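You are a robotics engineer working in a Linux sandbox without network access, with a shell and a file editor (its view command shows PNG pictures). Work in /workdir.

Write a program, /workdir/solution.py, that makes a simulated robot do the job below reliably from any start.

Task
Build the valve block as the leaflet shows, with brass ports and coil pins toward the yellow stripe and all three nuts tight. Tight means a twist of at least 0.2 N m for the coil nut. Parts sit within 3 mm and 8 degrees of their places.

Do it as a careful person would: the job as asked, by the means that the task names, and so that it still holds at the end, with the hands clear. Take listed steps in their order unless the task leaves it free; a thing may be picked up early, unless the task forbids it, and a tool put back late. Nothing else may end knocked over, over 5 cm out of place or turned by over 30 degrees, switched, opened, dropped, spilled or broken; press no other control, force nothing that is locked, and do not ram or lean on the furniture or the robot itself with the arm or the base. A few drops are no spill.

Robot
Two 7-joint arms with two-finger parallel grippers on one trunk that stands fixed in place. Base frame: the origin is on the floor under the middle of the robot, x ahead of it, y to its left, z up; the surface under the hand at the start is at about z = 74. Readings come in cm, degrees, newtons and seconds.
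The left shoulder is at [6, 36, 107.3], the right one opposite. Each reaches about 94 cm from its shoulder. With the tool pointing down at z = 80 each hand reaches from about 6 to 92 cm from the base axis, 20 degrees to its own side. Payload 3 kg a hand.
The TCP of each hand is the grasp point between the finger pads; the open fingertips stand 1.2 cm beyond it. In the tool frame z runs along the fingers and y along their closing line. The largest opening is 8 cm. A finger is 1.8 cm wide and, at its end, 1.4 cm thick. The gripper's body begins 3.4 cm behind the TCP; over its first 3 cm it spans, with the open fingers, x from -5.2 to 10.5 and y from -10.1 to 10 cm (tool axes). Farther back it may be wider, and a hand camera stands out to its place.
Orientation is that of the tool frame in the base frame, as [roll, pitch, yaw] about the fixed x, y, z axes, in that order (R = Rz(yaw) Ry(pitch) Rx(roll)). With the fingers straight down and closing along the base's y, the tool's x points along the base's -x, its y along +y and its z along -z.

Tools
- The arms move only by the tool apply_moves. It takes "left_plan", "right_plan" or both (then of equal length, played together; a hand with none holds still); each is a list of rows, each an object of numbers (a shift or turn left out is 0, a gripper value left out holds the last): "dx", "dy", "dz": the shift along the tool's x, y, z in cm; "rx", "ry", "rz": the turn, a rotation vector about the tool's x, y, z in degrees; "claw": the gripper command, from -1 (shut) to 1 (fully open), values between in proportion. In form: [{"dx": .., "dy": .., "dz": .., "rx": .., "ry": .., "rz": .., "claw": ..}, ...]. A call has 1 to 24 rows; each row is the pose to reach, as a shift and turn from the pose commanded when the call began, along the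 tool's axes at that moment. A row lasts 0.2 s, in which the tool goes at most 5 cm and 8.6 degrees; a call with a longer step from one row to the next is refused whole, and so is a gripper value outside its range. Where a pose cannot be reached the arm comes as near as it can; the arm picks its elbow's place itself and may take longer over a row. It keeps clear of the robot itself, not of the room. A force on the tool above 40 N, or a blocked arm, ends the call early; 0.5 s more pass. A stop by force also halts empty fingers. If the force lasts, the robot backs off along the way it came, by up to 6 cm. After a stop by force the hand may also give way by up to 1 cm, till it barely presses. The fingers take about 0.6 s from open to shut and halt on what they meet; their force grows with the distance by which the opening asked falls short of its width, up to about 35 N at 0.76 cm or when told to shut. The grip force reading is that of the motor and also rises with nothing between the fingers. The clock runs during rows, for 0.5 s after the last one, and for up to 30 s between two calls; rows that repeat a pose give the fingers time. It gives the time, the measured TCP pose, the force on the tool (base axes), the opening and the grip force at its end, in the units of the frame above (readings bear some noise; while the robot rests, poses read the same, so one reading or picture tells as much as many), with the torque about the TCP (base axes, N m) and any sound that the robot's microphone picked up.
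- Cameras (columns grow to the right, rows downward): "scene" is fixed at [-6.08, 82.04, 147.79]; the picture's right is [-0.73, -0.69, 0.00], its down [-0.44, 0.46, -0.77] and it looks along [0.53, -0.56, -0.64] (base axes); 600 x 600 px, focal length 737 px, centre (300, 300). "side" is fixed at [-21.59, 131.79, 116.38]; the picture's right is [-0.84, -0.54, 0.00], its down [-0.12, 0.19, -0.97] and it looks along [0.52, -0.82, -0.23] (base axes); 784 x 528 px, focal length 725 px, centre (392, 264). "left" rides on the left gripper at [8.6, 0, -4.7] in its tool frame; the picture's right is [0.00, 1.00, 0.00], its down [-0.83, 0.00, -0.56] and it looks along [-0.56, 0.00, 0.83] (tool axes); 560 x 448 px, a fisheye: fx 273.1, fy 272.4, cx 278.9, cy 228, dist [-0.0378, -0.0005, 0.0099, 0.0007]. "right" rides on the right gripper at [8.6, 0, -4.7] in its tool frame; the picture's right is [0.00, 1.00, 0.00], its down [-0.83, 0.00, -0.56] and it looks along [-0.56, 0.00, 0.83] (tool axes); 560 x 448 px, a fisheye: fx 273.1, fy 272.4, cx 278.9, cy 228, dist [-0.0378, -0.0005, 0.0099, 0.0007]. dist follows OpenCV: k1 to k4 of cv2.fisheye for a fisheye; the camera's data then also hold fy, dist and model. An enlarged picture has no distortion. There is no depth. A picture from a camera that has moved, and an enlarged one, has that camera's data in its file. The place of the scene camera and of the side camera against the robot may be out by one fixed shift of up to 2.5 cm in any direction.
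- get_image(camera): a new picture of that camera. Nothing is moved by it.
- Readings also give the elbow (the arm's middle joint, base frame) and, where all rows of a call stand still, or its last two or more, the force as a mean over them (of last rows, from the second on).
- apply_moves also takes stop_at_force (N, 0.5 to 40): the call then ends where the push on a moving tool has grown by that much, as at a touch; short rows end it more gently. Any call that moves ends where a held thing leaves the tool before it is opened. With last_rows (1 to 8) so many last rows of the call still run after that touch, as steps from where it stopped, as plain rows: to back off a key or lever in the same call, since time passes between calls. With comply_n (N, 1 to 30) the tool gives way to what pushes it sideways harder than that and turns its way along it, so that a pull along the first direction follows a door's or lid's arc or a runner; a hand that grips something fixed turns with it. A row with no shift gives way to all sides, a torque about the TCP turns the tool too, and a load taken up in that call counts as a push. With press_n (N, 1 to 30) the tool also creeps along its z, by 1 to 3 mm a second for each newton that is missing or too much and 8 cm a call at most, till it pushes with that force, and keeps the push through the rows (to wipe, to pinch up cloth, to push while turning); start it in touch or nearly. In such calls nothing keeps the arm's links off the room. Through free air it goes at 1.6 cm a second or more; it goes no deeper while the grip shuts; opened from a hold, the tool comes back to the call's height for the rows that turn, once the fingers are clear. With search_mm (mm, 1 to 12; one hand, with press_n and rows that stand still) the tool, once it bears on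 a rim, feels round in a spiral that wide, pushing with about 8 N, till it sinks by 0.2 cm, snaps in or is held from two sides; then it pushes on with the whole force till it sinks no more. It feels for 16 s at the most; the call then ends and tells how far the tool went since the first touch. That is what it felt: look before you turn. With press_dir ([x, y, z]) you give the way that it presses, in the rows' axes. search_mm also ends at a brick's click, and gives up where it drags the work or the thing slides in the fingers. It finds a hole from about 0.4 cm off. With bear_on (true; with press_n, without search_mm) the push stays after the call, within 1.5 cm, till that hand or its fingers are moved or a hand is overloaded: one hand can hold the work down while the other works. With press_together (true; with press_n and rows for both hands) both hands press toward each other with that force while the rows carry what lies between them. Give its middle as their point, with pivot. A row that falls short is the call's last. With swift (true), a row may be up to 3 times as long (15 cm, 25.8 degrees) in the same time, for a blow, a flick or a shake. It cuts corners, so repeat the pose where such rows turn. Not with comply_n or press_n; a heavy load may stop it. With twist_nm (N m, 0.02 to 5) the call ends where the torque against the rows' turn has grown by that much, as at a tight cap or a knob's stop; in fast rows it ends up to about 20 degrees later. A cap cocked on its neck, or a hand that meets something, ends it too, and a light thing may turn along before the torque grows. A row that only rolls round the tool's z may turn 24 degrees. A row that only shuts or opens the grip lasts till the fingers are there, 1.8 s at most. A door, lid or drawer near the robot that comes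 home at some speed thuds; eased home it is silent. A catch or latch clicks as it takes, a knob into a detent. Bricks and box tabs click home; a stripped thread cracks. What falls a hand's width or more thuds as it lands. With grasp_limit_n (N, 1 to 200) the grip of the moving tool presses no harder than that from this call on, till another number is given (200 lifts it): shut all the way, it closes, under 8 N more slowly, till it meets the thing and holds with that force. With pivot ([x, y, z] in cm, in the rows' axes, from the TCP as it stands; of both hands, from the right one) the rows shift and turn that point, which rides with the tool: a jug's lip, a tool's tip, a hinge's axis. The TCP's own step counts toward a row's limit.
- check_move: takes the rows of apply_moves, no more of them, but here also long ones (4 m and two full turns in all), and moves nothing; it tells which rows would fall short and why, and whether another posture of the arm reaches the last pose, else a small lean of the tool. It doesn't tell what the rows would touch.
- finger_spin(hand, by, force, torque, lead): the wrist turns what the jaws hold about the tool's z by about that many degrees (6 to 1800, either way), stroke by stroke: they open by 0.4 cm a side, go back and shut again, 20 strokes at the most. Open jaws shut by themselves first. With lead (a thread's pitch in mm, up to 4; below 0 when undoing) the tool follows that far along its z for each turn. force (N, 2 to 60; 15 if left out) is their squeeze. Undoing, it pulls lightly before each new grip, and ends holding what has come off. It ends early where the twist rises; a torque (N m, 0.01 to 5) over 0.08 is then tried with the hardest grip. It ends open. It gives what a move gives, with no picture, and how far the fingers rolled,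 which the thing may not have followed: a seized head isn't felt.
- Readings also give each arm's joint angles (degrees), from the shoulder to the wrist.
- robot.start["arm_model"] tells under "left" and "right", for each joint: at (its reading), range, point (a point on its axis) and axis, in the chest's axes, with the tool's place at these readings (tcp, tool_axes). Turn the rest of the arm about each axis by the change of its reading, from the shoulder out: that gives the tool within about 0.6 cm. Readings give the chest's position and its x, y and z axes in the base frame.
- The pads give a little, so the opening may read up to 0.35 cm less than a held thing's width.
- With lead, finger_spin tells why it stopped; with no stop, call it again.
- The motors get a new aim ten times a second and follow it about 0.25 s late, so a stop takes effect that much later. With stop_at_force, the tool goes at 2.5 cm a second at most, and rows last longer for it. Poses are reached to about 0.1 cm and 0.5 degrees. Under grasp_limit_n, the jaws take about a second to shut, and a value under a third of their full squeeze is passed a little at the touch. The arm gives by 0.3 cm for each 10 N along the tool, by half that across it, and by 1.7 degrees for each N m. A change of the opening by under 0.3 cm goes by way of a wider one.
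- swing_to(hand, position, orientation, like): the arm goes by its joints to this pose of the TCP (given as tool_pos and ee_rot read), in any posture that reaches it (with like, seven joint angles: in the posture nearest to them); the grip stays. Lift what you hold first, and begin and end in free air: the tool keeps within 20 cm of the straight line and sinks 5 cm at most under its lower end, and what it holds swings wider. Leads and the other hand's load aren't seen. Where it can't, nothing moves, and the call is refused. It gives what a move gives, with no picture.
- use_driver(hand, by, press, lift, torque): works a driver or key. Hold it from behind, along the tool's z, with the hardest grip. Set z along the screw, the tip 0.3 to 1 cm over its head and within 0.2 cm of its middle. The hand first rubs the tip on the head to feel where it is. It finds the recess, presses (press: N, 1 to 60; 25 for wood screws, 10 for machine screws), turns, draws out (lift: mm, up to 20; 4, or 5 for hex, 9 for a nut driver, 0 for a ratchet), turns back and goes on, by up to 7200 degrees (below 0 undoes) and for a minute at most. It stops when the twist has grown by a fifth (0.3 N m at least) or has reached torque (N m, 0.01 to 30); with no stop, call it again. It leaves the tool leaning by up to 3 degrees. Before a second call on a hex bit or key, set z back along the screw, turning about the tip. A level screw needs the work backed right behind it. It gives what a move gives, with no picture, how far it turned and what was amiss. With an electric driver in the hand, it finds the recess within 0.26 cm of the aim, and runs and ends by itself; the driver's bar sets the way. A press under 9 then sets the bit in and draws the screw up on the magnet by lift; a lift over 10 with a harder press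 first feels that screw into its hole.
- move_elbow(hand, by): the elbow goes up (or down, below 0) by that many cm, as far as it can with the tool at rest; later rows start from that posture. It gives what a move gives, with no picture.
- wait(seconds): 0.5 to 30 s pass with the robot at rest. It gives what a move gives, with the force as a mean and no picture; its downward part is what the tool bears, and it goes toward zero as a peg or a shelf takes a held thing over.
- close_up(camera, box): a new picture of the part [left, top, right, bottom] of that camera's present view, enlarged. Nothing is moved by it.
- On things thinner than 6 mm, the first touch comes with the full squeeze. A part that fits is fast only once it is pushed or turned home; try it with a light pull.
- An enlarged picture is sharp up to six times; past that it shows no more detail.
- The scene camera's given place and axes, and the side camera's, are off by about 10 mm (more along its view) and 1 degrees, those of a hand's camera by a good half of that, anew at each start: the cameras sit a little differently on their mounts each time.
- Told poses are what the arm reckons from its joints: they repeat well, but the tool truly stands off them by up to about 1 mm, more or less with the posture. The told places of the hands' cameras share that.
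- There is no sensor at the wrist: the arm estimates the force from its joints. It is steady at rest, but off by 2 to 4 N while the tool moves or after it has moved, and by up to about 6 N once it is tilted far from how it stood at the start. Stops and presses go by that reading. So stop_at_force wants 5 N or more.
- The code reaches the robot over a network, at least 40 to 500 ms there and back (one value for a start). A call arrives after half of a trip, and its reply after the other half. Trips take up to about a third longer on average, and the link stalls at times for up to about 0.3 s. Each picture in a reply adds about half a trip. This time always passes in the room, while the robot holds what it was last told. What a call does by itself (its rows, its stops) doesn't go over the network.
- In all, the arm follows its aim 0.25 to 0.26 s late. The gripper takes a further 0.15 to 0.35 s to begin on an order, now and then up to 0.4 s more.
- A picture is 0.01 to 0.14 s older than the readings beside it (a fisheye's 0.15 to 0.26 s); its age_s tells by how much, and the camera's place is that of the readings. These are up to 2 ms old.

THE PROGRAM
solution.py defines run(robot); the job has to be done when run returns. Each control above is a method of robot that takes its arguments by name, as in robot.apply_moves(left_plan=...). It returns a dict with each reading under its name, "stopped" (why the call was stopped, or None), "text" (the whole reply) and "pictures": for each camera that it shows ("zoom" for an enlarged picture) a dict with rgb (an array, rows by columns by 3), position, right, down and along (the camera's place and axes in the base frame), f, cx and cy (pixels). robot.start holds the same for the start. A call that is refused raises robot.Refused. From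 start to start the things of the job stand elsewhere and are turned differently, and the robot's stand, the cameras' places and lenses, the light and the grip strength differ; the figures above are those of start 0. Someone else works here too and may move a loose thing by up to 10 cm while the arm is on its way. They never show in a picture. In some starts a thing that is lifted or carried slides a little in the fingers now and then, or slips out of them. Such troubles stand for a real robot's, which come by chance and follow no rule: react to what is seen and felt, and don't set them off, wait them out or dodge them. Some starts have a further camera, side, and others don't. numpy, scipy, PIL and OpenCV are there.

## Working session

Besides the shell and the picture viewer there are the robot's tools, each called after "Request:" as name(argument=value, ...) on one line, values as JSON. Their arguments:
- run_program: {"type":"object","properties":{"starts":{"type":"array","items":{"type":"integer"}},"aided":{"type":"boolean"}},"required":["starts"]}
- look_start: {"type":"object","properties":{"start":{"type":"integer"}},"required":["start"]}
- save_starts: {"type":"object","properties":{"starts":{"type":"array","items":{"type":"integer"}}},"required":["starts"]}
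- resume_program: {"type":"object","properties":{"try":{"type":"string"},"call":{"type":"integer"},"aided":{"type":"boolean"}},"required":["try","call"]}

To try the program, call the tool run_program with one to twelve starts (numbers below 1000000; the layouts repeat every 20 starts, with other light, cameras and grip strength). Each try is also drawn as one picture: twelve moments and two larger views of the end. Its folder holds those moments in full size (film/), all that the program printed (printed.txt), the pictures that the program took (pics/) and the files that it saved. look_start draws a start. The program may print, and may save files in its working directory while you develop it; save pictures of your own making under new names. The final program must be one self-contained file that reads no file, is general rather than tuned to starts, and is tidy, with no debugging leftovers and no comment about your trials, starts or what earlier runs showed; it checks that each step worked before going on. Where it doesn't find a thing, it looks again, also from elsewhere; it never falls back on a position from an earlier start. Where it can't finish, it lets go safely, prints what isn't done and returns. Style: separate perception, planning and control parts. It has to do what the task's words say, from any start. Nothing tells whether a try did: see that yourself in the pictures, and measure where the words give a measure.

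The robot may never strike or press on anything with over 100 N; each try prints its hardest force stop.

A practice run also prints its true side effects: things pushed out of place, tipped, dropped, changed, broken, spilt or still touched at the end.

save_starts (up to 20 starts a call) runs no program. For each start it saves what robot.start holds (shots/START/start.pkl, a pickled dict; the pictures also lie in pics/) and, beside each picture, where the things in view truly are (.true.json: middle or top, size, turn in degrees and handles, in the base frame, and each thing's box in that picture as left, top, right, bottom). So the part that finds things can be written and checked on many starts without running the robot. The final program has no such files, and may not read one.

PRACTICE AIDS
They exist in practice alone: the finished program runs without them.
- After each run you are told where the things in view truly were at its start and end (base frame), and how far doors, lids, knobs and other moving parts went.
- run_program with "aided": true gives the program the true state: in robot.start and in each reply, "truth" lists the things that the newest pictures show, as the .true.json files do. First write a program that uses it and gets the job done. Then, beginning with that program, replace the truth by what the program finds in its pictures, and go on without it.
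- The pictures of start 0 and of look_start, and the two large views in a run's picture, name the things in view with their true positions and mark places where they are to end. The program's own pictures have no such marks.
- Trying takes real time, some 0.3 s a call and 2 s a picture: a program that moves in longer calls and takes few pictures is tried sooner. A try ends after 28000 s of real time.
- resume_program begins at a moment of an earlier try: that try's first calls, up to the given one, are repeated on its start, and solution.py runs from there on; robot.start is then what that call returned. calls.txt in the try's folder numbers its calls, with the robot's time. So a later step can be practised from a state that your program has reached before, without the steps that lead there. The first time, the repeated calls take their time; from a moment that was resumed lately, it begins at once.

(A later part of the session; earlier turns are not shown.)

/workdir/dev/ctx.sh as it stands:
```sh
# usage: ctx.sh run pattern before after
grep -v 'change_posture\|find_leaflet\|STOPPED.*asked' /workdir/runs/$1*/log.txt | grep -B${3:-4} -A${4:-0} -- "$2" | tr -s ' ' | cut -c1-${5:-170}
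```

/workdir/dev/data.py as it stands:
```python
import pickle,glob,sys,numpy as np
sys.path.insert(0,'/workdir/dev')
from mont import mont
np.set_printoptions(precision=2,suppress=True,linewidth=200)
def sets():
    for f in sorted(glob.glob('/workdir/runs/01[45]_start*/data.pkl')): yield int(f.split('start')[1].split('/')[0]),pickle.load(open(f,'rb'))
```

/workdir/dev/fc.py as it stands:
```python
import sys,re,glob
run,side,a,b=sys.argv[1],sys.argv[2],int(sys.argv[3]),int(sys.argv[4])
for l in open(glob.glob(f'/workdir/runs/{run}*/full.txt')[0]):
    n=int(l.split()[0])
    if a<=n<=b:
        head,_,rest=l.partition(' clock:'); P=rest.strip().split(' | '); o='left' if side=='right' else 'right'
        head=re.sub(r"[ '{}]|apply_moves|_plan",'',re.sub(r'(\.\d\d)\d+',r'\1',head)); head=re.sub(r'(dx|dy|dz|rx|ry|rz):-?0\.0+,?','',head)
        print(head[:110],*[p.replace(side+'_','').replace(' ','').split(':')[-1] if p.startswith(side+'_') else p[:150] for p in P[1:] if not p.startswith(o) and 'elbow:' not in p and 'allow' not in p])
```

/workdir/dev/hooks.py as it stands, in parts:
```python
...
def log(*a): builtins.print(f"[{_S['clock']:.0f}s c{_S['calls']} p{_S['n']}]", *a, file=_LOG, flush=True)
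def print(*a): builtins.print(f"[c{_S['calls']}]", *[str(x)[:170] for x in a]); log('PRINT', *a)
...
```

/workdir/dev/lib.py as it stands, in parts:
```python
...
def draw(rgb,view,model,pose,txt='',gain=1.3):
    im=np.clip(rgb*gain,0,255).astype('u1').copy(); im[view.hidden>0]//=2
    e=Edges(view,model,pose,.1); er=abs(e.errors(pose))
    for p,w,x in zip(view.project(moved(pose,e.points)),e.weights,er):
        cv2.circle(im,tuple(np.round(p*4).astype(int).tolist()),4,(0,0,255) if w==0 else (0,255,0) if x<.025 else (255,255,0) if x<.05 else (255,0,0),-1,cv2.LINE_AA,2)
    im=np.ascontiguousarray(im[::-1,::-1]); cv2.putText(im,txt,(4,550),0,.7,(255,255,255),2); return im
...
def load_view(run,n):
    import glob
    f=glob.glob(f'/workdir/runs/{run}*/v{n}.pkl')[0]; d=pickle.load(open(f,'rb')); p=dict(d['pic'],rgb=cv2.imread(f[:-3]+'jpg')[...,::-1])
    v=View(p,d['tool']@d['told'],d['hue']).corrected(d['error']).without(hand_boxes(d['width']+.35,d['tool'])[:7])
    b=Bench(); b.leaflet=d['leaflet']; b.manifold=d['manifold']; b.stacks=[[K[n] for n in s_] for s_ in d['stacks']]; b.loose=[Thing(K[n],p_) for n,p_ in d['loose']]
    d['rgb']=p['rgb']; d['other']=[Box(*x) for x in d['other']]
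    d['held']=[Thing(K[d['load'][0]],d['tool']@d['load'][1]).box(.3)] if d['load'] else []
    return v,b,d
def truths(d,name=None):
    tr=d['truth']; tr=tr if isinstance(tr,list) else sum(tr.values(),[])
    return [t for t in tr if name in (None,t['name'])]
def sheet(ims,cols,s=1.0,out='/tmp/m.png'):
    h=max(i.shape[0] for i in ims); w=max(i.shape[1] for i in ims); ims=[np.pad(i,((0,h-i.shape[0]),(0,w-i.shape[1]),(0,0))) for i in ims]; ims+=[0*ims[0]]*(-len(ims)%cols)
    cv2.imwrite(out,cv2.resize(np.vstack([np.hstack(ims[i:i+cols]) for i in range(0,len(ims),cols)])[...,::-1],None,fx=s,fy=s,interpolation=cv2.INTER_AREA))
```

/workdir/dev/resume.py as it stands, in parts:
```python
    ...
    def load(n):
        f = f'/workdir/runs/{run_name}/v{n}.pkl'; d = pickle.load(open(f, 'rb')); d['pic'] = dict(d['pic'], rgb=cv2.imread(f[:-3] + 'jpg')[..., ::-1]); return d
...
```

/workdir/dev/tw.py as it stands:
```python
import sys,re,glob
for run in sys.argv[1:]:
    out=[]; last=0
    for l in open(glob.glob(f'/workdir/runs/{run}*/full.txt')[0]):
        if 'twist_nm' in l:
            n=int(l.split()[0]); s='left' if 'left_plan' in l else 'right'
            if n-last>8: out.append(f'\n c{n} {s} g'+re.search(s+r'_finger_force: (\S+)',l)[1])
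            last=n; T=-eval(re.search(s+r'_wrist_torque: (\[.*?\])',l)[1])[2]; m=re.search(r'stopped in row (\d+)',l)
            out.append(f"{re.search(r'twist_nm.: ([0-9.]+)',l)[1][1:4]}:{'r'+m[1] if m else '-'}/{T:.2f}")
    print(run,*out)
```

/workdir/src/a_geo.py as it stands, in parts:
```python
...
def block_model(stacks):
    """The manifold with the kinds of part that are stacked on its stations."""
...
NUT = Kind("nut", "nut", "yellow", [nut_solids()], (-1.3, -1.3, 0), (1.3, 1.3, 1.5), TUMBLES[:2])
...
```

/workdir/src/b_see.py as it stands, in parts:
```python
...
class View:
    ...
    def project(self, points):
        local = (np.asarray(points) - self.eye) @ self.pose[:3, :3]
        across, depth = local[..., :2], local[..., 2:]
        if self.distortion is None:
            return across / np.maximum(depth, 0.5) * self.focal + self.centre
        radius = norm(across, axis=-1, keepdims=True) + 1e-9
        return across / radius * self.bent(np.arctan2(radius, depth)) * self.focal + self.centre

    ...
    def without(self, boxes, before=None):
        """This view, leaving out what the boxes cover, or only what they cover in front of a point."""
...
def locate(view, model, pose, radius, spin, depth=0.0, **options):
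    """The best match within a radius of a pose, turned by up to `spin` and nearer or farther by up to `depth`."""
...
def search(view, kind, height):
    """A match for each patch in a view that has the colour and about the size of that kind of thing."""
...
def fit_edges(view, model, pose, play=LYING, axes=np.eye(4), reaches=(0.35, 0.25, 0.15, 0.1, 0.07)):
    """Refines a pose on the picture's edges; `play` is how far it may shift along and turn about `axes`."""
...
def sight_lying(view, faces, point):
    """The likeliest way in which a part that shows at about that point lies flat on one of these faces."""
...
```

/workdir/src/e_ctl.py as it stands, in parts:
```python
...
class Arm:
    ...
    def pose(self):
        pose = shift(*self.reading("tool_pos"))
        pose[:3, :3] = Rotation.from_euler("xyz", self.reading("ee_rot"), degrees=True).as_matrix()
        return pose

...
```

View /tmp/m.png

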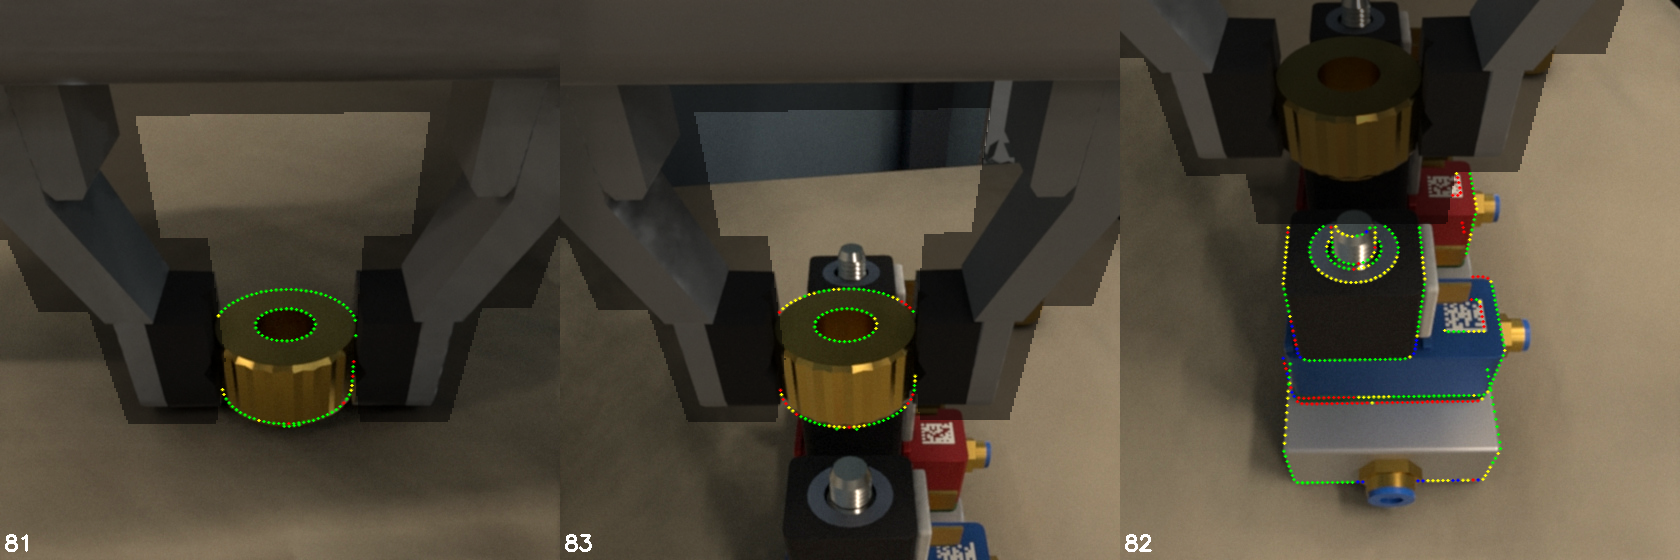

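```bash
cd /workdir/dev; cat slides.py; python3 slides.py 026 | cut -c1-200 | head -90
```

```text
from lib import *
import re,glob
for f in sorted(glob.glob(f'/workdir/runs/{sys.argv[1]}*/log.txt')):
    prev=None; out=[]; lows=[]; ag=[]; last=''; part=[]
    for l in open(f):
        if '] take ' in l: prev=None; k=l.split('take')[1].split('@')[0].split()[-1]
        if 'sight_in_hand ->' in l:
            p=to_pose(np.array(l.split('-> [')[1].strip('] \n').split(),float)); ag.append(float(re.search(r'agree (\S+)',last)[1]))
            if prev is not None:
                d=(p-prev)[:3,3]; a=to_vector(p@inv(prev))[4]
                if norm(d)>.14 or abs(a)>1.5: out.append(f'{k}{d.round(2)}{a:.1f}')
            prev=p
        m=re.search(r'lower .* -> (\S+) at',l)
        if m and float(m[1])!=0: lows.append(m[1])
        last=l
    print(f.split('/')[-2],*out,'| stops',*lows,'| min agree',min(ag,default=0))
026_start43 plate[-0.08  0.05  0.21]-2.6 plate[-0.04  0.    0.32]-4.5 body[-0.03 -0.    0.41]0.7 | stops -0.03 0.45 0.47 | min agree 0.83
026_start61 plate[-0.06  0.07  0.35]-4.8 plate[-0.01  0.07  0.19]-2.2 body[-0.11 -0.12  0.26]-2.7 nut[ 0.16  0.   -0.07]0.3 | stops 0.10 0.67 0.57 0.47 | min agree 0.87
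026_start67 | stops 0.51 0.46 0.49 | min agree 0.87
026_start69 plate[-0.12  0.    0.09]0.1 plate[-0.16 -0.04  0.13]-0.8 plate[-0.19  0.    0.06]-0.3 nut[ 0.34 -0.02 -0.14]0.3 nut[ 0.22  0.   -0.04]0.7 nut[ 0.17  0.04 -0.04]0.6 | stops 0.71 0.58 0.51 0
026_start71 plate[-0.05 -0.07  0.32]-4.5 body[-0.07 -0.04  0.2 ]-0.1 body[ 0.04 -0.05  0.22]0.1 nut[ 0.27 -0.05 -0.1 ]0.4 nut[ 0.15  0.03 -0.04]0.7 | stops 0.67 0.61 0.47 | min agree 0.87
026_start72 plate[-0.02  0.02  0.38]-5.4 body[-0.08 -0.06  0.39]1.3 coil[-0.11 -0.09 -0.01]-0.2 nut[-0.12  0.    0.04]-1.6 | stops 0.16 0.50 0.46 0.51 | min agree 0.87
026_start74 plate[-0.03 -0.07  0.14]2.2 body[-0.06  0.    0.33]0.8 nut[-0.21 -0.06  0.05]-0.7 | stops 0.46 0.37 | min agree 0.85
026_start76 nut[ 0.13  0.07 -0.07]0.4 | stops 0.50 0.53 | min agree 0.88
026_start79 | stops 0.50 0.52 0.55 | min agree 0.91
026_start80 | stops 2.61 0.18 0.48 0.45 0.48 | min agree 0.88
```

```bash
cd /workdir; grep -h SOUND runs/026_start69/log.txt | cut -c1-150 | head -20; grep -o "heard[^|]*\|sound[^|]*" runs/026_start69/full.txt | sort | uniq -c; python3 dev/tw.py 026_start69 | cut -c1-330; sh dev/ctx.sh 026_start69 "fit nut 2" 32 0 | grep -v "roll.* -1\|fit_edges"
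```

```text
026_start69 
 c534 left g29.5 .27:-/-0.19 .27:-/-0.01 .27:-/-0.17 .27:-/-0.05 .27:-/-0.11 .27:r14/-0.06 .27:r3/0.05 .7:-/-0.27 .7:-/-0.27 
 c598 left g28.8 .27:-/-0.14 .27:-/-0.01 .27:-/-0.13 .27:-/-0.06 .27:-/-0.18 .27:r16/-0.09 .27:r4/-0.02 .7:-/-0.40 .7:-/-0.33 .7:-/-0.14 
 c660 right g29.3 .27:-/0.13 .27:-/0.14 .27:-/-0.03 .27:-/0.06 .27:-/0.08 .27:-/-0.00 .27:-/0.03 .27:-/0.10 .27:-/0.04 .27:-/-0.07 .27:-/0.10 .27:-/-0.08 .27:-/-0.02 .27:-/0.01 .27:-/-0.09 .27:-/0.02 .27:-/-0.08 .27:-/0.01 
 c769 right g28.5 .27:-/-0.02 .27:-/-0.04 .27:-/-0.01 .27:-/-0.08 .27:-/0.09 .27:-/0.02 .27:-/0.03 .27:-/-0.04 .27:-/0.03 .27:-/0.02 .27:-/0.01 .27:-/0.02 .27:-/-0.01 .27:-/0.03 .27:-/0.08 .27:-/0.01 .27:-/0.03 .27:-/-0.00 
 c877 right g27.7 .27:-/0.01 .27:-/0.05 .27:-/0.01 .27:-/0.03 .27:-/0.03 .27:-/-0.05 .27:-/-0.02 .27:-/0.02 .27:-/-0.01 .27:-/-0.01 .27:-/-0.08 .27:-/0.16 .27:-/0.02 .27:-/0.08 .27:-/-0.11 .27:-/0.05 .27:-/-0.09 .27:-/-0.06 
 c986 right g28.9 .27:-/0.08 .27:-/0.01 .27:-/-0.06 .27:-/0.11 .27:-/-0.07 .27:-/-0.07 .27:-/0.01 .27:-/-0.03 .27:-/0.02 .27:-/0.01 .27:-/-0.01 .27:-/0.02 .27:-/0.14 .27:-/-0.02 .27:-/-0.08 .27:-/-0.05 .27:-/-0.00 .27:-/-0.04 .27:-/0.08 .27:-/0.06 .27:-/0.03 
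 c1106 right g29.0 .27:-/-0.00 .27:-/-0.06 .27:-/-0.11 .27:-/-0.04 .27:-/-0.01 .27:-/-0.08 .27:-/-0.02 .27:-/-0.12 .27:-/-0.02 .27:-/0.01 .27:-/0.04 .27:-/-0.05 .27:-/-0.05 .27:-/-0.05 .27:-/-0.02 .27:-/-0.03 .27:-/-0.10 .27:-/-0.06 .27:-/-0.00 .27:-/-0.12 .27:-/-0.00 .27:-/-0.08 .27:-/-0.06 .27:-/-0.21 
 c1240 right g28.6 .27:-/-0.02 .27:-/0.10 .27:-/-0.11 .27:-/0.09 .27:-/-0.14 .27:-/-0.11 .27:-/-0.11 .27:-/-0.12 .27:-/-0.24 .27:-/-0.01 .27:-/-0.05 .27:-/0.02 .27:-/-0.09 .27:-/-0.10 .27:-/-0.07 .27:-/-0.02 .27:-/-0.10 .27:-/-0.00 .27:-/-0.07 .27:-/-0.06 .27:-/0.04 
 c1361 right g28.7 .27:-/-0.09 .27:-/-0.07 .27:-/-0.01 .27:-/0.08 .27:-/-0.07 .27:-/-0.04 .27:-/-0.03 .27:-/-0.17 .27:-/-0.12 .27:-/-0.04 .27:-/-0.04 .27:-/-0.13 .27:-/0.01 .27:-/-0.11 .27:-/-0.09 .27:-/-0.09 .27:-/-0.20 .27:-/-0.14 .27:-/-0.10
```

View /workdir/runs/026_start69/film.png

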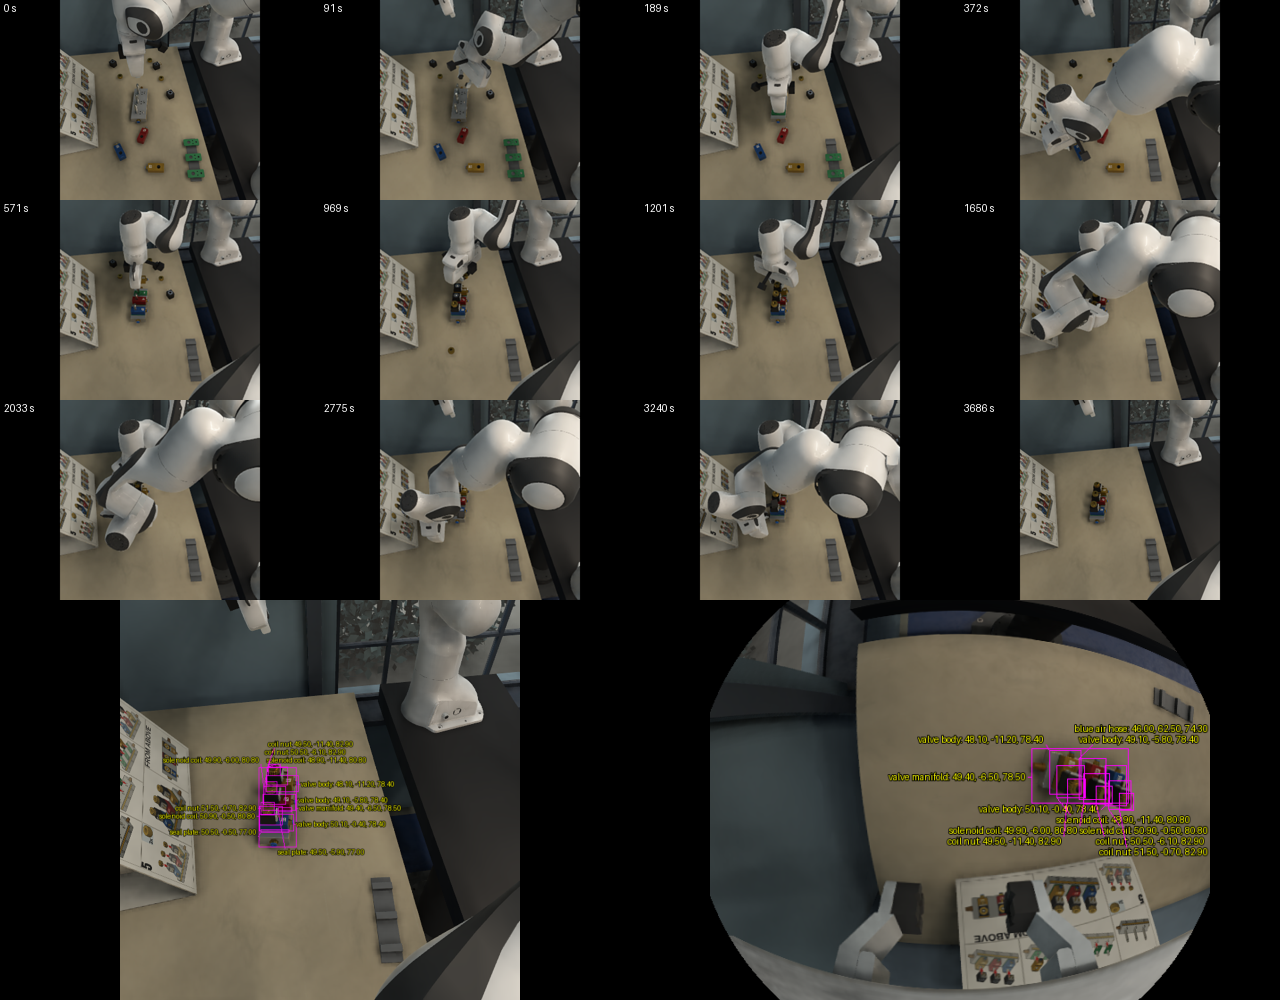

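```bash
cd /workdir; cat > /tmp/v2.py <<'EOF'
import pickle,glob,numpy as np
last=None
for n in range(95,200):
    try: d=pickle.load(open(f'/workdir/runs/026_start69/v{n}.pkl','rb'))
    except: break
    tr=d['truth']; tr=tr if isinstance(tr,list) else sum(tr.values(),[])
    t=[(t['centre'],t['yaw'],t['tilt']) for t in tr if t['name']=='coil nut' and (t['centre'][1]<-9 and t['centre'][1]>-14 or t['centre'][1]>3)]
    m=[t['yaw'] for t in tr if t['name']=='valve manifold']
    if t and t!=last: print(n,t,m); last=t
EOF
python3 /tmp/v2.py; grep -n "fit  *nut 2" runs/026_start69/log.txt; sh dev/ctx.sh 026_start69 "fit  *nut 2" 40 0 | grep -v "roll right -\|fit_edges"; python3 dev/fc.py 026_start69 right 686 695
```

```text
95 [([54.2, 15.6, 74.7], 86.0, 180)] [-99.0]
105 [([54.2, 15.5, 74.8], 86.0, 180)] [-99.0]
106 [([49.2, -11.7, 85.8], -23.0, 180)] [-99.0]
108 [([49.4, -11.5, 82.9], 5.0, 180)] [-99.0]
109 [([49.4, -11.5, 82.9], 6.0, 180)] [-99.0]
112 [([49.2, -11.5, 82.9], 4.0, 180)] [-101.0]
113 [([49.2, -11.4, 82.9], 4.0, 180)] [-101.0]
114 [([49.3, -11.5, 82.9], 5.0, 180)] [-100.0]
122 [([49.3, -11.4, 82.9], 4.0, 180)] [-101.0]
130 [([49.3, -11.5, 82.9], 4.0, 180)] [-101.0]
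138 [([49.4, -11.5, 82.9], -23.0, 180)] [-100.0]
146 [([49.4, -11.4, 82.9], -21.0, 180)] [-100.0]
154 [([49.5, -11.4, 82.9], -47.0, 180)] [-100.0]
412:[1209s c519 p108] fit  nut 2 -> None 
[1066s c459 p102] sight_lying -> 6.62 0.83 nut#1 [54.28 15.6 74. 0. 0. 4.76] 
[1066s c459 p102] sight_part -> None nut#1@[54.28 15.6 74. 0. 0. 4.76] mid [54.28 15.6 74.57] TRUE coil nut [54.2, 15.6, 74.7] yaw 86.0 tilt 180
[1066s c459 p102] transfer nut 2 -> (nut#1@[54.28 15.6 74. 0. 0. 4.76], (3.52, left, 300, -24, 0, 0, 4.40), [ 48. 13.1 75.85 97.52 -97.52 45.48]) 
[1087s c468 p103] sight_lying -> 6.60 0.70 nut [54.08 15.69 74. 0. 0. 8.28] 
[1087s c468 p103] sight_part -> None nut@[54.08 15.69 74. 0. 0. 8.28] mid [54.08 15.69 74.92] TRUE coil nut [54.2, 15.6, 74.7] yaw 86.0 tilt 180
[1087s c468 p103] transfer nut 2 -> (nut@[54.08 15.69 74. 0. 0. 8.28], (1.87, right, 330, 0, 0, 0, 4.40), None) 
[1099s c473 p104] sight_lying -> 5.61 0.60 nut [54.04 15.68 74. 0. 0. 9.24] 
[1099s c473 p104] sight_part -> None nut@[54.04 15.68 74. 0. 0. 9.24] mid [54.04 15.68 74.92] TRUE coil nut [54.2, 15.6, 74.7] yaw 86.0 tilt 180
[1104s c475 p104] lower right [ 54.04 15.68 75.5 32.44 177.05 -0. ] -> 0.00 at [54.09 15.61 75.5 ] 159.2 F [0.4 1.8 2.4] T 0.22 w 4.41 g 0.1
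[1106s c476 p104] take nut@[54.04 15.68 74. 0. 0. 9.24] (1.87, right, 330, 0, 0, 0, 4.40) -> None 
[1106s c477 p105] sight_in_hand -> [ 0.65 0.02 1.15 -44.61 -166.48 3.08] 
[1126s c486 p107] sight_in_hand -> [ 0.71 0.01 1.15 -44.46 -165.92 3.3 ] 
[1131s c488 p107] lower right [ 49.33 -11.58 84.83 162.61 76.58 -0.85] -> 0.00 at [ 49.31 -11.62 84.86] 50.8 F [0.8 2.6 1.5] T 0.04 w 2.46 g 29.3
[1135s c489 p107] lower right [ 49.33 -11.58 83.93 162.61 76.58 -0.85] 0.06 -> 0.56 at [ 49.32 -11.58 84.49] 50.2 F [0.1 0.3 1.5] T 0.13 w 2.46 g 28.7
[1153s c495 p107] roll right 170 -> None at [ 49.43 -11.47 84.38] -118.8 F [0.6 0.6 1.6] T 0.14 w 2.46 g 28.7
[1160s c498 p107] roll right 170 -> None at [ 49.45 -11.47 84.24] -118.9 F [0.4 1.4 2.2] T -0.06 w 2.43 g 29.6
[1168s c501 p107] roll right 170 -> None at [ 49.45 -11.44 84.2 ] -118.6 F [2.2 0.9 0.3] T -0.02 w 2.46 g 29.0
[1175s c504 p107] roll right 170 -> None at [ 49.38 -11.49 84.11] -118.7 F [0. 1.1 1.5] T -0.09 w 2.49 g 28.8
[1183s c507 p107] roll right 170 -> None at [ 49.4 -11.47 84.03] -118.7 F [1.2 1.5 0.9] T -0.03 w 2.43 g 29.2
[1191s c510 p107] roll right 170 -> None at [ 49.44 -11.47 83.94] -118.7 F [1.2 0.5 2.2] T 0.16 w 2.49 g 29.3
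[1198s c513 p107] roll right 170 -> None at [ 49.42 -11.46 83.94] -118.5 F [1.7 1.9 1.5] T -0.02 w 2.52 g 28.9
[1205s c516 p107] roll right 58.00 -> None at [ 49.39 -11.51 83.9 ] -6.5 F [-0.2 2.4 1.3] T -0.04 w 2.46 g 28.6
[1209s c519 p108] sight_on_post nut 2 -> [ -0. -0.01 -0.4 0. 0. -17.1 ] 
[1209s c519 p108] fit nut 2 -> None 
686right:(11,rz:-80.0) [49.22,-11.43,83.68] [179.8,0.1,-70.2] [0.3,1.4,1.2] [-0.17,0.11,0.02] 3.57 0.0 [36.4,16.4,-6.3,137.7,4.4,26.3,-83.4]
687right:(1,claw:-1.0) [49.22,-11.44,83.7] [179.8,0.2,-70.5] [0.1,1.6,1.8] [0.11,1.62,1.74] [-0.24,0.08,-0.01] 2.52 29.2 [36.4,16.4,-6.3,137.7,4.5,26.2,-83.2]
688right:(21,rz:80.0),twist_nm:0.27 [49.26,-11.42,83.7] [179.9,0.1,-150.4] [0.9,1.3,0.7] [-0.25,0.11,-0.1] 2.52 29.4 [51.1,17.4,-19.9,137.6,13.5,26.5,-9.7]
689right:(1,claw:-0.09) [49.26,-11.41,83.7] [179.9,0.1,-150.4] [0.5,0.8,0.9] [0.92,1.12,0.8] [-0.15,0.1,-0.14] 3.6 0.0 [51.1,17.4,-19.9,137.6,13.5,26.5,-9.7]
690right:(11,rz:-80.0) [49.23,-11.5,83.69] [180.0,0.2,-70.2] [1.2,1.8,1.9] [-0.19,0.09,-0.02] 3.6 0.1 [37.0,16.4,-6.9,137.9,4.8,25.9,-83.8]
691right:(1,claw:-1.0) [49.23,-11.48,83.7] [180.0,0.2,-70.4] [1.1,0.8,1.0] [1.19,0.83,0.96] [-0.06,0.09,0.04] 2.49 29.0 [37.0,16.3,-7.0,137.9,4.9,25.9,-83.6]
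692right:(21,rz:80.0),twist_nm:0.27 [49.24,-11.42,83.7] [179.8,0.0,-150.2] [0.0,1.1,0.9] [-0.07,0.04,-0.04] 2.49 29.9 [51.5,17.5,-20.3,137.5,13.9,26.8,-10.2]
693right:(1,claw:-0.09) [49.24,-11.42,83.7] [179.8,0.0,-150.2] [0.1,1.3,1.5] [0.39,1.11,0.95] [-0.07,0.0,-0.01] 3.6 0.1 [51.5,17.5,-20.3,137.5,13.9,26.8,-10.3]
694right:(11,rz:-80.0) [49.24,-11.41,83.72] [179.9,0.2,-70.3] [-0.8,1.8,0.6] [-0.13,-0.24,-0.03] 3.6 0.0 [35.0,16.3,-5.0,137.8,3.8,26.1,-83.0]
695right:(1,claw:-1.0) [49.28,-11.41,83.7] [179.9,0.3,-70.5] [0.0,1.6,0.5] [-0.12,1.66,0.54] [-0.09,-0.16,-0.05] 2.46 29.0 [35.1,16.3,-5.1,137.8,3.9,26.0,-82.8]
```

```bash
cd /workdir/dev; cat > /tmp/v1.py <<'EOF'
import sys; sys.path.insert(0,'/workdir/dev')
from lib import *
ims=[]
for run,n in (('026_start69',102),('026_start69',103),('026_start69',104),('024',115)):
    v,b,d=load_view(run,n); t=[t for t in truths(d,'coil nut') if t['tilt']>100][0]; c=np.array(t['centre'])
    for f in NUT.faces[:2]:
        s=sight_lying(v,[f],c); print(n,round(s.merit,2),round(s.agreement,2),s.pose[:3,3]-c)
        im=draw(d['rgb'],v,f.model,s.pose); x,y=(np.array(im.shape[1::-1])-v.project(c)).astype(int); ims.append(cv2.resize(im[y-75:y+75,x-75:x+75],None,fx=2.4,fy=2.4,interpolation=cv2.INTER_CUBIC))
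sheet(ims[0::2]+ims[1::2],4)
EOF
python3 /tmp/v1.py
```

```text
102 5.58 0.56 [ 0.34  0.09 -0.7 ]
102 6.63 0.83 [ 0.08 -0.   -0.7 ]
103 6.61 0.7 [-0.12  0.09 -0.7 ]
103 7.48 0.88 [ 0.02 -0.11 -0.7 ]
104 5.67 0.64 [-0.16  0.08 -0.7 ]
104 6.67 0.88 [ 0.06 -0.01 -0.7 ]
115 5.79 0.74 [ 0.24  0.04 -0.7 ]
115 6.64 0.87 [-0.01  0.03 -0.7 ]
```

View /tmp/m.png

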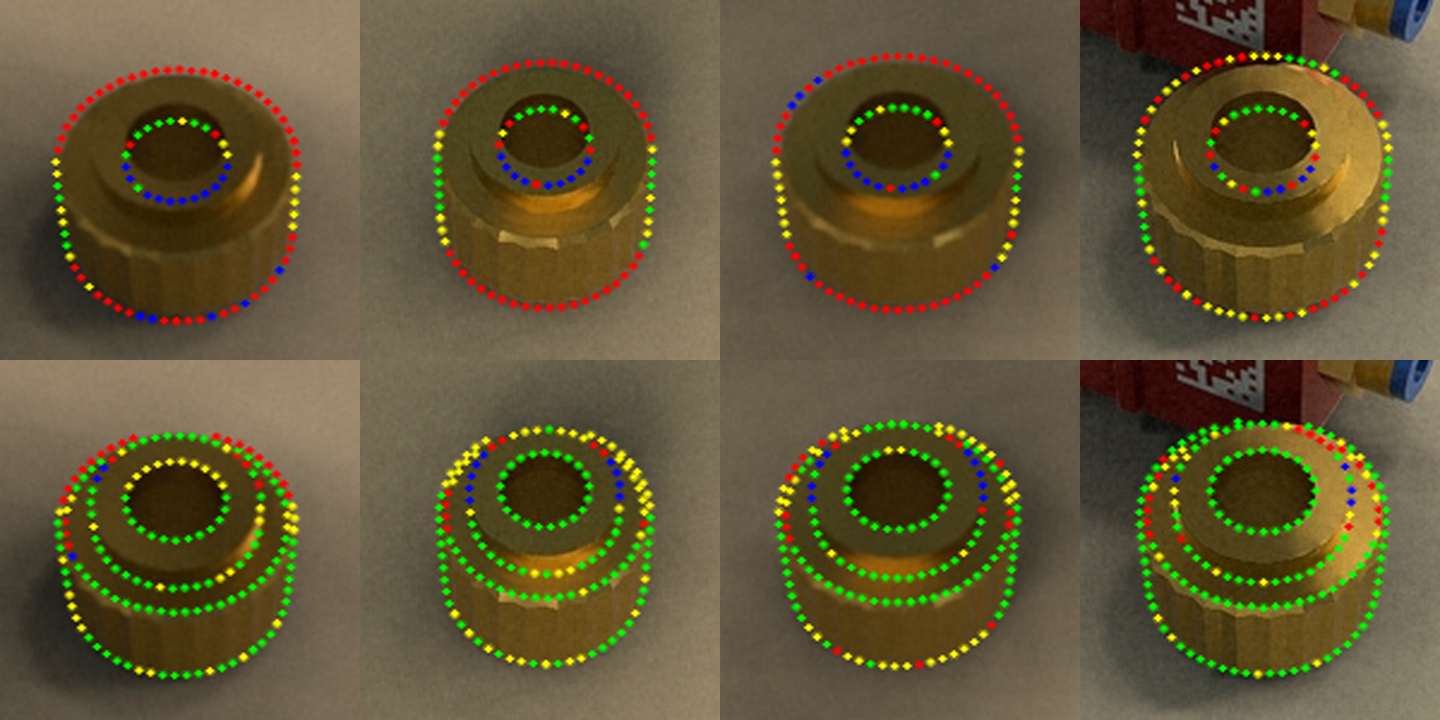

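```bash
cd /workdir; cat > dev/drops.py <<'EOF'
import pickle,glob,re,sys,numpy as np
def T(run,n):
    d=pickle.load(open(f'{run}/v{n}.pkl','rb')); tr=d['truth']; return (tr if isinstance(tr,list) else sum(tr.values(),[])),d
for f in sorted(sum([glob.glob(f'/workdir/runs/{r}*/log.txt') for r in sys.argv[1:]],[])):
    run=f[:-8]
    for l in open(f):
        if 'PRINT' in l and 'left the tool' in l:
            n=int(re.search(r' p(\d+)\]',l)[1]); tr,d=T(run,n)
            if not tr: continue
            tr=[t for t in tr if t['name'] in('coil nut','solenoid coil','valve body','seal plate')]
            t=min(tr,key=lambda t:np.linalg.norm((t['centre']-d['tool'][:3,3])[:2])); others=[p[:3,3] for k,p in d['loose']]
            seen={tuple(u['centre']):u for i in range(1,7) for u in T(run,n+i)[0] if u['name']==t['name'] and u['centre'][2]<76.9}
            new=[u for u in seen.values() if all(np.linalg.norm((u['centre']-o)[:2])>2.2 for o in others)]
            print(run[-11:],l.split(']')[0][1:],re.search(r'row \d+',l)[0],t['name'],t['centre'],'->',[(u['centre'],u['tilt'],round(float(np.linalg.norm(np.subtract(u['centre'],t['centre']))),1)) for u in new])
EOF
python3 dev/drops.py 01 020 026; sh dev/ctx.sh 026_start69 "PRINT Station 3: the manifold" 5 0;  sh dev/ctx.sh 026_start69 "PRINT Station 1: the fingers" 6 4; sh dev/ctx.sh 026_start80 "PRINT Station 3: the fingers" 6 4; sh dev/ctx.sh 026_start80 "> 2.61" 4 4
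```

```text
020_start42 424s c202 p51 row 9 valve body [48.7, 12.1, 75.2] -> [([48.9, 10.1, 75.2], 0, 2.0)]
020_start42 651s c316 p78 row 8 solenoid coil [47.7, -8.5, 75.4] -> [([49.8, -4.4, 75.4], 0, 4.6)]
020_start42 757s c373 p92 row 8 coil nut [39.6, -5.3, 74.8] -> [([39.8, -5.3, 74.7], 0, 0.2)]
020_start43 258s c102 p28 row 9 seal plate [46.9, 43.3, 75.6] -> [([47.3, 40.2, 74.6], 180, 3.3)]
026_start43 285s c113 p33 row 9 valve body [63.4, 47.6, 75.2] -> [([61.4, 51.1, 75.4], 90, 4.0)]
026_start43 730s c313 p79 row 12 coil nut [45.0, -5.9, 74.8] -> [([22.3, -6.2, 0.7], 180, 77.5)]
026_start61 123s c56 p18 row 11 seal plate [46.1, 39.5, 75.6] -> [([42.5, 38.1, 75.2], 19, 3.9)]
026_start61 692s c351 p83 row 12 coil nut [38.7, 5.1, 74.8] -> [([38.7, 5.1, 74.7], 0, 0.1)]
026_start72 236s c108 p33 row 11 valve body [40.3, 19.2, 75.2] -> [([40.3, 19.3, 75.2], 0, 0.1)]
026_start72 318s c143 p42 row 9 valve body [40.3, 19.3, 75.2] -> [([41.0, 15.5, 75.4], 90, 3.9)]
026_start72 500s c218 p58 row 11 valve body [51.1, 15.6, 75.2] -> [([50.8, 15.3, 75.2], 0, 0.4)]
026_start74 238s c118 p33 row 10 valve body [56.2, 55.6, 75.2] -> [([56.2, 55.6, 75.2], 0, 0.0)]
026_start74 300s c147 p42 row 11 valve body [56.2, 55.6, 75.2] -> [([56.7, 56.9, 75.2], 0, 1.4)]
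026_start74 859s c431 p100 row 11 coil nut [42.4, 5.8, 74.8] -> [([36.5, 3.5, 74.7], 180, 6.3)]
026_start74 912s c459 p109 row 12 coil nut [36.5, 3.5, 74.7] -> [([60.0, 13.2, 74.7], 180, 25.4)]
[240s c95 p27] lower right [ 29.3 28.28 76.52 -179.84 7.69 0. ] -> 0.00 at [29.26 28.29 76.5 ] -4.6 F [0.7 1. 2.5] T 0.24 w 4.38 g 0.2
[241s c96 p27] take seal plate@[ 32.49 28.01 75.37 -0. -0. -94.9 ] (1.77, right, 270, 0, 0, 0, 4.40) -> None 
[241s c97 p28] fit_edges -> agree 1.00 [ 32.46 28. 75.32 0.42 -0.46 -94.6 ] 
[241s c97 p28] sight_in_hand -> [ 3.2 0.01 1.16 -126.95 -126.95 0.72] 
[249s c100 p29] fit_edges -> agree 0.42 [ 49.32 -6.01 73.99 -0. -0. -98.97] 
[249s c100 p29] PRINT Station 3: the manifold is not where it was.
[375s c154 p42] fit_edges -> agree 0.97 [58.22 16.64 73.96 0. 0. 21.79] 
[375s c154 p42] fit_edges -> agree 0.50 [ 59.33 13.82 73.98 -0. -0. -158.54] 
[375s c154 p42] sight_lying -> 9.35 0.97 blue body [58.22 16.64 73.96 0. 0. 21.79] 
[375s c154 p42] sight_part -> None blue body@[58.22 16.64 73.96 0. 0. 21.79] mid [58.59 15.72 75.06] TRUE valve body [58.7, 15.4, 75.2] yaw 22.0 tilt 0
[380s c156 p42] lower left [ 58.59 15.72 76.36 100.92 149.05 -0. ] -> 0.00 at [58.55 15.71 76.34] 111.5 F [-0.8 -0.5 3.3] T 0.09 w 4.44 g 0.0
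[382s c157 p42] take RAISED Failure('the fingers missed the blue body')
[382s c157 p42] PRINT Station 1: the fingers missed the blue body.
[417s c179 p48] find_fixtures -> None [ 49.27 -5.96 73.99 -0. -0. -99.24]
[417s c179 p48] find_parts -> None (blue body@[ 66.69 18.97 74. 0. 0. -12. ], red body@[ 49.67 10.71 74. 0. 0. -27.6 ], yellow body@[44.43 23.98 74. 0. 0. 80.4 ], coil@[3
[417s c179 p48] recover -> None 
[445s c185 p49] fit_edges -> agree 0.70 [ 49.22 -6. 73.99 -0. -0. -99.11] 
[774s c346 p71] transfer nut 2 -> (nut@[ 50.66 -11.94 74. 0. 0. 0. ], (0.61, right, 60, 0, 0, 0, 4.40), None) 
[785s c351 p72] fit_edges -> agree 0.99 [ 50.69 -11.84 74. 0. 0. -6.08] 
[785s c351 p72] sight_lying -> 6.59 0.99 nut [ 50.69 -11.84 74. 0. 0. -6.08] 
[785s c351 p72] sight_part -> None nut@[ 50.69 -11.84 74. 0. 0. -6.08] mid [ 50.69 -11.84 74.92] TRUE coil nut [50.7, -11.9, 74.7] yaw -179.0 tilt 0
[790s c353 p72] lower right [ 50.69 -11.84 75.5 -81.6 160.44 0. ] -> 0.00 at [ 50.69 -11.8 75.5 ] -126.0 F [-0.5 0.1 0.5] T 0.13 w 4.39 g 0.0
[792s c354 p72] take RAISED Failure('the fingers missed the nut')
[792s c354 p72] PRINT Station 3: the fingers missed the nut.
[823s c374 p78] find_fixtures -> None [ 47.24 8.73 74. 0. 0. 175.5 ]
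[823s c374 p78] find_parts -> None (nut@[54.8 -5.58 74. 0. 0. 0. ])
[823s c374 p78] recover -> None 
[835s c376 p79] fit_edges -> agree 0.74 [ 47.3 8.74 73.99 0. 0. 175.46] 
[445s c199 p50] fit_edges -> agree 0.98 [ 52.77 7.4 85.01 0.01 -0.23 -176.4 ] 
[445s c199 p50] sight_in_hand -> [ -0.14 0.01 2.23 -127.2 -127.2 0.17] 
[449s c201 p50] lower left [ 52.82 7.24 85.65 -130.82 123.57 0.08] -> 0.00 at [52.84 7.21 85.75] -86.4 F [ 0.3 -1.4 -0.1] T -0.03 w 2.77 g 36.9
[452s c202 p50] lower left [ 52.82 7.24 84.6 -130.82 123.57 0.08] 0.20 -> 0.00 at [52.91 7.24 84.57] -86.9 F [-0.6 -1.6 -0.3] T 0.0 w 2.77 g 37.0
[456s c204 p50] lower left [ 52.82 7.24 81.69 -130.82 123.57 0.08] 0.30 -> 2.61 at [52.88 7.28 84.3 ] -86.9 F [-1.5 0.4 -0.7] T -0.14 w 2.77 g 37.2
[464s c207 p50] lower left [ 52.83 7.24 81.69 -133.48 120.69 0.08] 0.30 -> 0.18 at [52.84 7.21 81.87] -84.2 F [-1.6 -0.9 0.2] T -0.11 w 2.77 g 36.8
[468s c210 p51] fit_edges -> agree 0.75 [ 47.28 8.05 74.01 -0. -0. -176.72] 
[468s c210 p51] fit_edges -> agree 0.70 [ 52.87 7.37 79.52 -0. -0. -174.57] 
[468s c210 p51] sight_on_post coil 0 -> [-0.04 -0. 0.11 0. 0. 2.14] 
```

```bash
cd /workdir; sh dev/ctx.sh 026_start80 "fit  *nut 1" 66 0 140 | grep -v "roll [a-z]* -\|sight_lying\|sight_part\|transfer\|take"; python3 dev/tw.py 026_start71; grep hold_and_turn runs/026_start71/log.txt | tr -s ' ' | cut -c1-170; cat > /tmp/v1.py <<'EOF'
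import sys; sys.path.insert(0,'/workdir/dev')
from lib import *
ims=[]
for n in (24,29):
    v,b,d=load_view('026_start69',n); v=v.without(d['held']); m=block_model(b.stacks); f=fit_edges(v,m,b.manifold); print(f.agreement,locate(v,m,f.pose,1,3).quality); ims.append(draw(d['rgb'],v,m,f.pose,str(n)))
sheet(ims,2)
EOF
python3 /tmp/v1.py
```

```text
[552s c252 p61] fit coil 2 -> None 
[558s c254 p62] fit_edges -> agree 1.00 [ 60.24 -25.08 74. 0. 0. 5.18] 
[562s c256 p62] lower right [ 60.24 -25.08 75.5 -96.95 151.66 0. ] -> 0.00 at [ 60.27 -25.05 75.5 ] -114.8 F [0. 0.6 0.1] T 0.09 w 4.37 g 0.
[564s c258 p63] fit_edges -> agree 0.96 [ 60.25 -24.98 73.95 -0.67 0.35 5.2 ] 
[564s c258 p63] sight_in_hand -> [ -0.05 0.04 1.55 89.71 -155.39 -0.52] 
[575s c262 p64] fit_edges -> agree 0.71 [ 47.26 8.03 73.98 -0. -0. -176.29] 
[575s c263 p65] fit_edges -> agree 0.98 [ 52.79 7.3 84.96 0.75 1.07 -176.79] 
[575s c263 p65] sight_in_hand -> [ 0. -0.05 1.55 89.63 -155.25 -0.66] 
[580s c265 p65] lower right [ 52.81 7.28 84.89 152.8 94.95 -0.24] -> 0.00 at [52.83 7.25 84.87] 63.7 F [ 0.1 1. -0.7] T 0.08 w 2.5 g 37.2
[583s c266 p65] lower right [ 52.81 7.28 83.99 152.8 94.95 -0.24] 0.06 -> 0.48 at [52.79 7.31 84.47] 63.7 F [0.5 1.3 1.2] T 0.2 w 2.5 g 36.9
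[601s c272 p65] roll right 170 -> None at [52.8 7.41 84.25] -105.3 F [ 0.5 -2.6 0.8] T 0.1 w 2.47 g 37.4
[608s c275 p65] roll right 170 -> None at [52.9 7.38 84.21] -105.6 F [ 1.4 -0.2 1. ] T 0.02 w 2.52 g 37.3
[616s c278 p65] roll right 170 -> None at [52.83 7.31 84.13] -105.6 F [-0.7 -2.7 -0.6] T 0.18 w 2.51 g 37.3
[624s c281 p65] roll right 170 -> None at [52.87 7.39 84.03] -105.4 F [0.4 0.6 0.2] T 0.17 w 2.47 g 37.0
[633s c284 p65] roll right 170 -> None at [52.79 7.37 83.91] -105.1 F [ 0.5 1.2 -0.7] T 0.12 w 2.52 g 37.2
[641s c287 p65] roll right 170 -> None at [52.86 7.42 83.91] -105.7 F [-1.8 -0.6 1.3] T -0.03 w 2.51 g 37.3
[648s c290 p65] roll right 170 -> None at [52.86 7.34 83.82] -104.9 F [ 2.7 -0.2 -0.2] T 0.29 w 2.47 g 35.7
[655s c293 p65] roll right 58.00 -> None at [52.76 7.39 83.93] 7.0 F [-1.3 2.9 1.1] T 0.05 w 2.46 g 37.0
[660s c296 p66] fit_edges -> agree 0.72 [ 47.28 8.64 73.97 0. 0. 176.82] 
[660s c296 p66] fit_edges -> agree 0.92 [ 52.73 7.33 82.33 0. 0. 168.64] 
[660s c296 p66] sight_on_post nut 0 -> [-0.01 0.01 0.16 0. 0. -8.19] 
[660s c296 p66] fit nut 0 -> None 
[671s c301 p67] fit_edges -> agree 1.00 [ 59.43 -18.67 74. 0. 0. -7.3 ] 
[676s c303 p67] lower right [ 59.43 -18.67 75.5 -79.9 161.3 0. ] -> 0.00 at [ 59.45 -18.64 75.54] -127.6 F [-0.7 -0.4 0.9] T 0.07 w 4.36 g 0
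[678s c305 p68] fit_edges -> agree 0.97 [ 59.47 -18.58 73.93 -0.72 0.36 -7.6 ] 
[678s c305 p68] sight_in_hand -> [ -0.05 0.03 1.6 89.52 -155.06 -0.86] 
[694s c312 p69] fit_edges -> agree 0.63 [ 47.3 8.65 73.98 0. 0. 176.76] 
[694s c313 p70] fit_edges -> agree 0.98 [ 47.21 7.75 84.86 -0.75 -1.52 176.89] 
[694s c313 p70] sight_in_hand -> [ 0.01 -0.02 1.63 89.48 -154.99 -0.93] 
[698s c315 p70] lower right [ 47.21 7.55 84.94 158.33 85.53 -0.13] -> 0.00 at [47.18 7.5 84.95] 56.9 F [ 1.1 1.1 -0.2] T 0.13 w 2.5 g 37.1
[701s c316 p70] lower right [ 47.21 7.55 84.04 158.33 85.53 -0.13] 0.06 -> 0.45 at [47.25 7.56 84.49] 56.5 F [ 0.1 0.2 -1.1] T 0.29 w 2.5 g 
[718s c322 p70] roll right 170 -> None at [47.18 7.63 84.27] -112.7 F [-0.4 -2. 1.1] T 0.12 w 2.47 g 36.7
[726s c325 p70] roll right 170 -> None at [47.2 7.67 84.24] -112.6 F [ 0.3 0.4 -0.4] T 0.07 w 2.51 g 37.5
[734s c328 p70] roll right 170 -> None at [47.22 7.63 84.14] -112.6 F [ 1.4 -0.5 -1.1] T 0.06 w 2.51 g 37.6
[742s c331 p70] roll right 170 -> None at [47.18 7.69 84.04] -112.7 F [-1.4 -2.4 0.5] T 0.06 w 2.47 g 37.4
[749s c334 p70] roll right 170 -> None at [47.2 7.7 84.04] -112.9 F [-1.2 1.3 -0.3] T 0.03 w 2.51 g 37.1
[756s c337 p70] roll right 170 -> None at [47.2 7.7 83.93] -112.5 F [1.2 0.6 0.9] T 0.17 w 2.51 g 36.9
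[764s c340 p70] roll right 170 -> None at [47.16 7.69 83.9 ] -112.9 F [-2. -1.6 0.7] T 0.13 w 2.46 g 36.6
[770s c343 p70] roll right 58.00 -> None at [47.2 7.69 83.85] -0.8 F [-0.9 1.1 0.8] T 0.08 w 2.5 g 37.1
[774s c346 p71] fit_edges -> agree 0.67 [ 47.24 8.73 74. 0. 0. 175.5 ] 
[774s c346 p71] fit_edges -> agree 0.98 [ 47.16 7.73 82.29 0. 0. 160.63] 
[774s c346 p71] sight_on_post nut 1 -> [ 0. 0. 0.09 0. 0. -14.87] 
[774s c346 p71] fit nut 1 -> None 
026_start71 
 c400 left g42.0 .27:-/-0.11 .27:-/-0.14 .27:-/-0.02 .27:-/-0.09 .27:-/-0.11 .27:r16/0.08 .27:r3/-0.00 .7:-/-0.21 .7:-/-0.42 
 c456 left g41.9 .27:-/-0.07 .27:r21/-0.33 .27:r16/-0.07 .27:-/-0.00 .27:-/0.02 .27:r16/0.15 .27:r3/0.02 .7:r17/-0.11 .7:r17/-0.08 
 c510 right g42.1 .27:-/0.04 .27:-/-0.16 .27:-/-0.05 .27:-/-0.05 .27:-/0.04 .27:-/-0.11 .27:r16/0.08 .27:r4/0.12 .7:-/-0.19 .7:-/-0.01 .7:-/-0.12
[872s c440 p83] hold_and_turn left [ -5.5 1. 9.7 -3.74 179.96 0. ] 80 [ 5.92 1.11 9.93 15.69 -119.2 9.06] 4.800000000000001 0 -> None 
[1008s c498 p85] hold_and_turn left [ 0. 1. 9.7 65.07 167.83 -0. ] 80 [ 7.61 -5.26 2.77 -154.32 63.92 34.21] 0.0 1 -> None 
[1135s c558 p87] hold_and_turn right [ 5.5 1. 9.7 -177.33 30.87 0. ] 55 [ -5.81 1.31 9.93 128.75 -53.33 74.33] 4.800000000000001 2 -> None 
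0.5446182470816573 0.656188848075805
0.41958695126969375 0.6183953709004592
```

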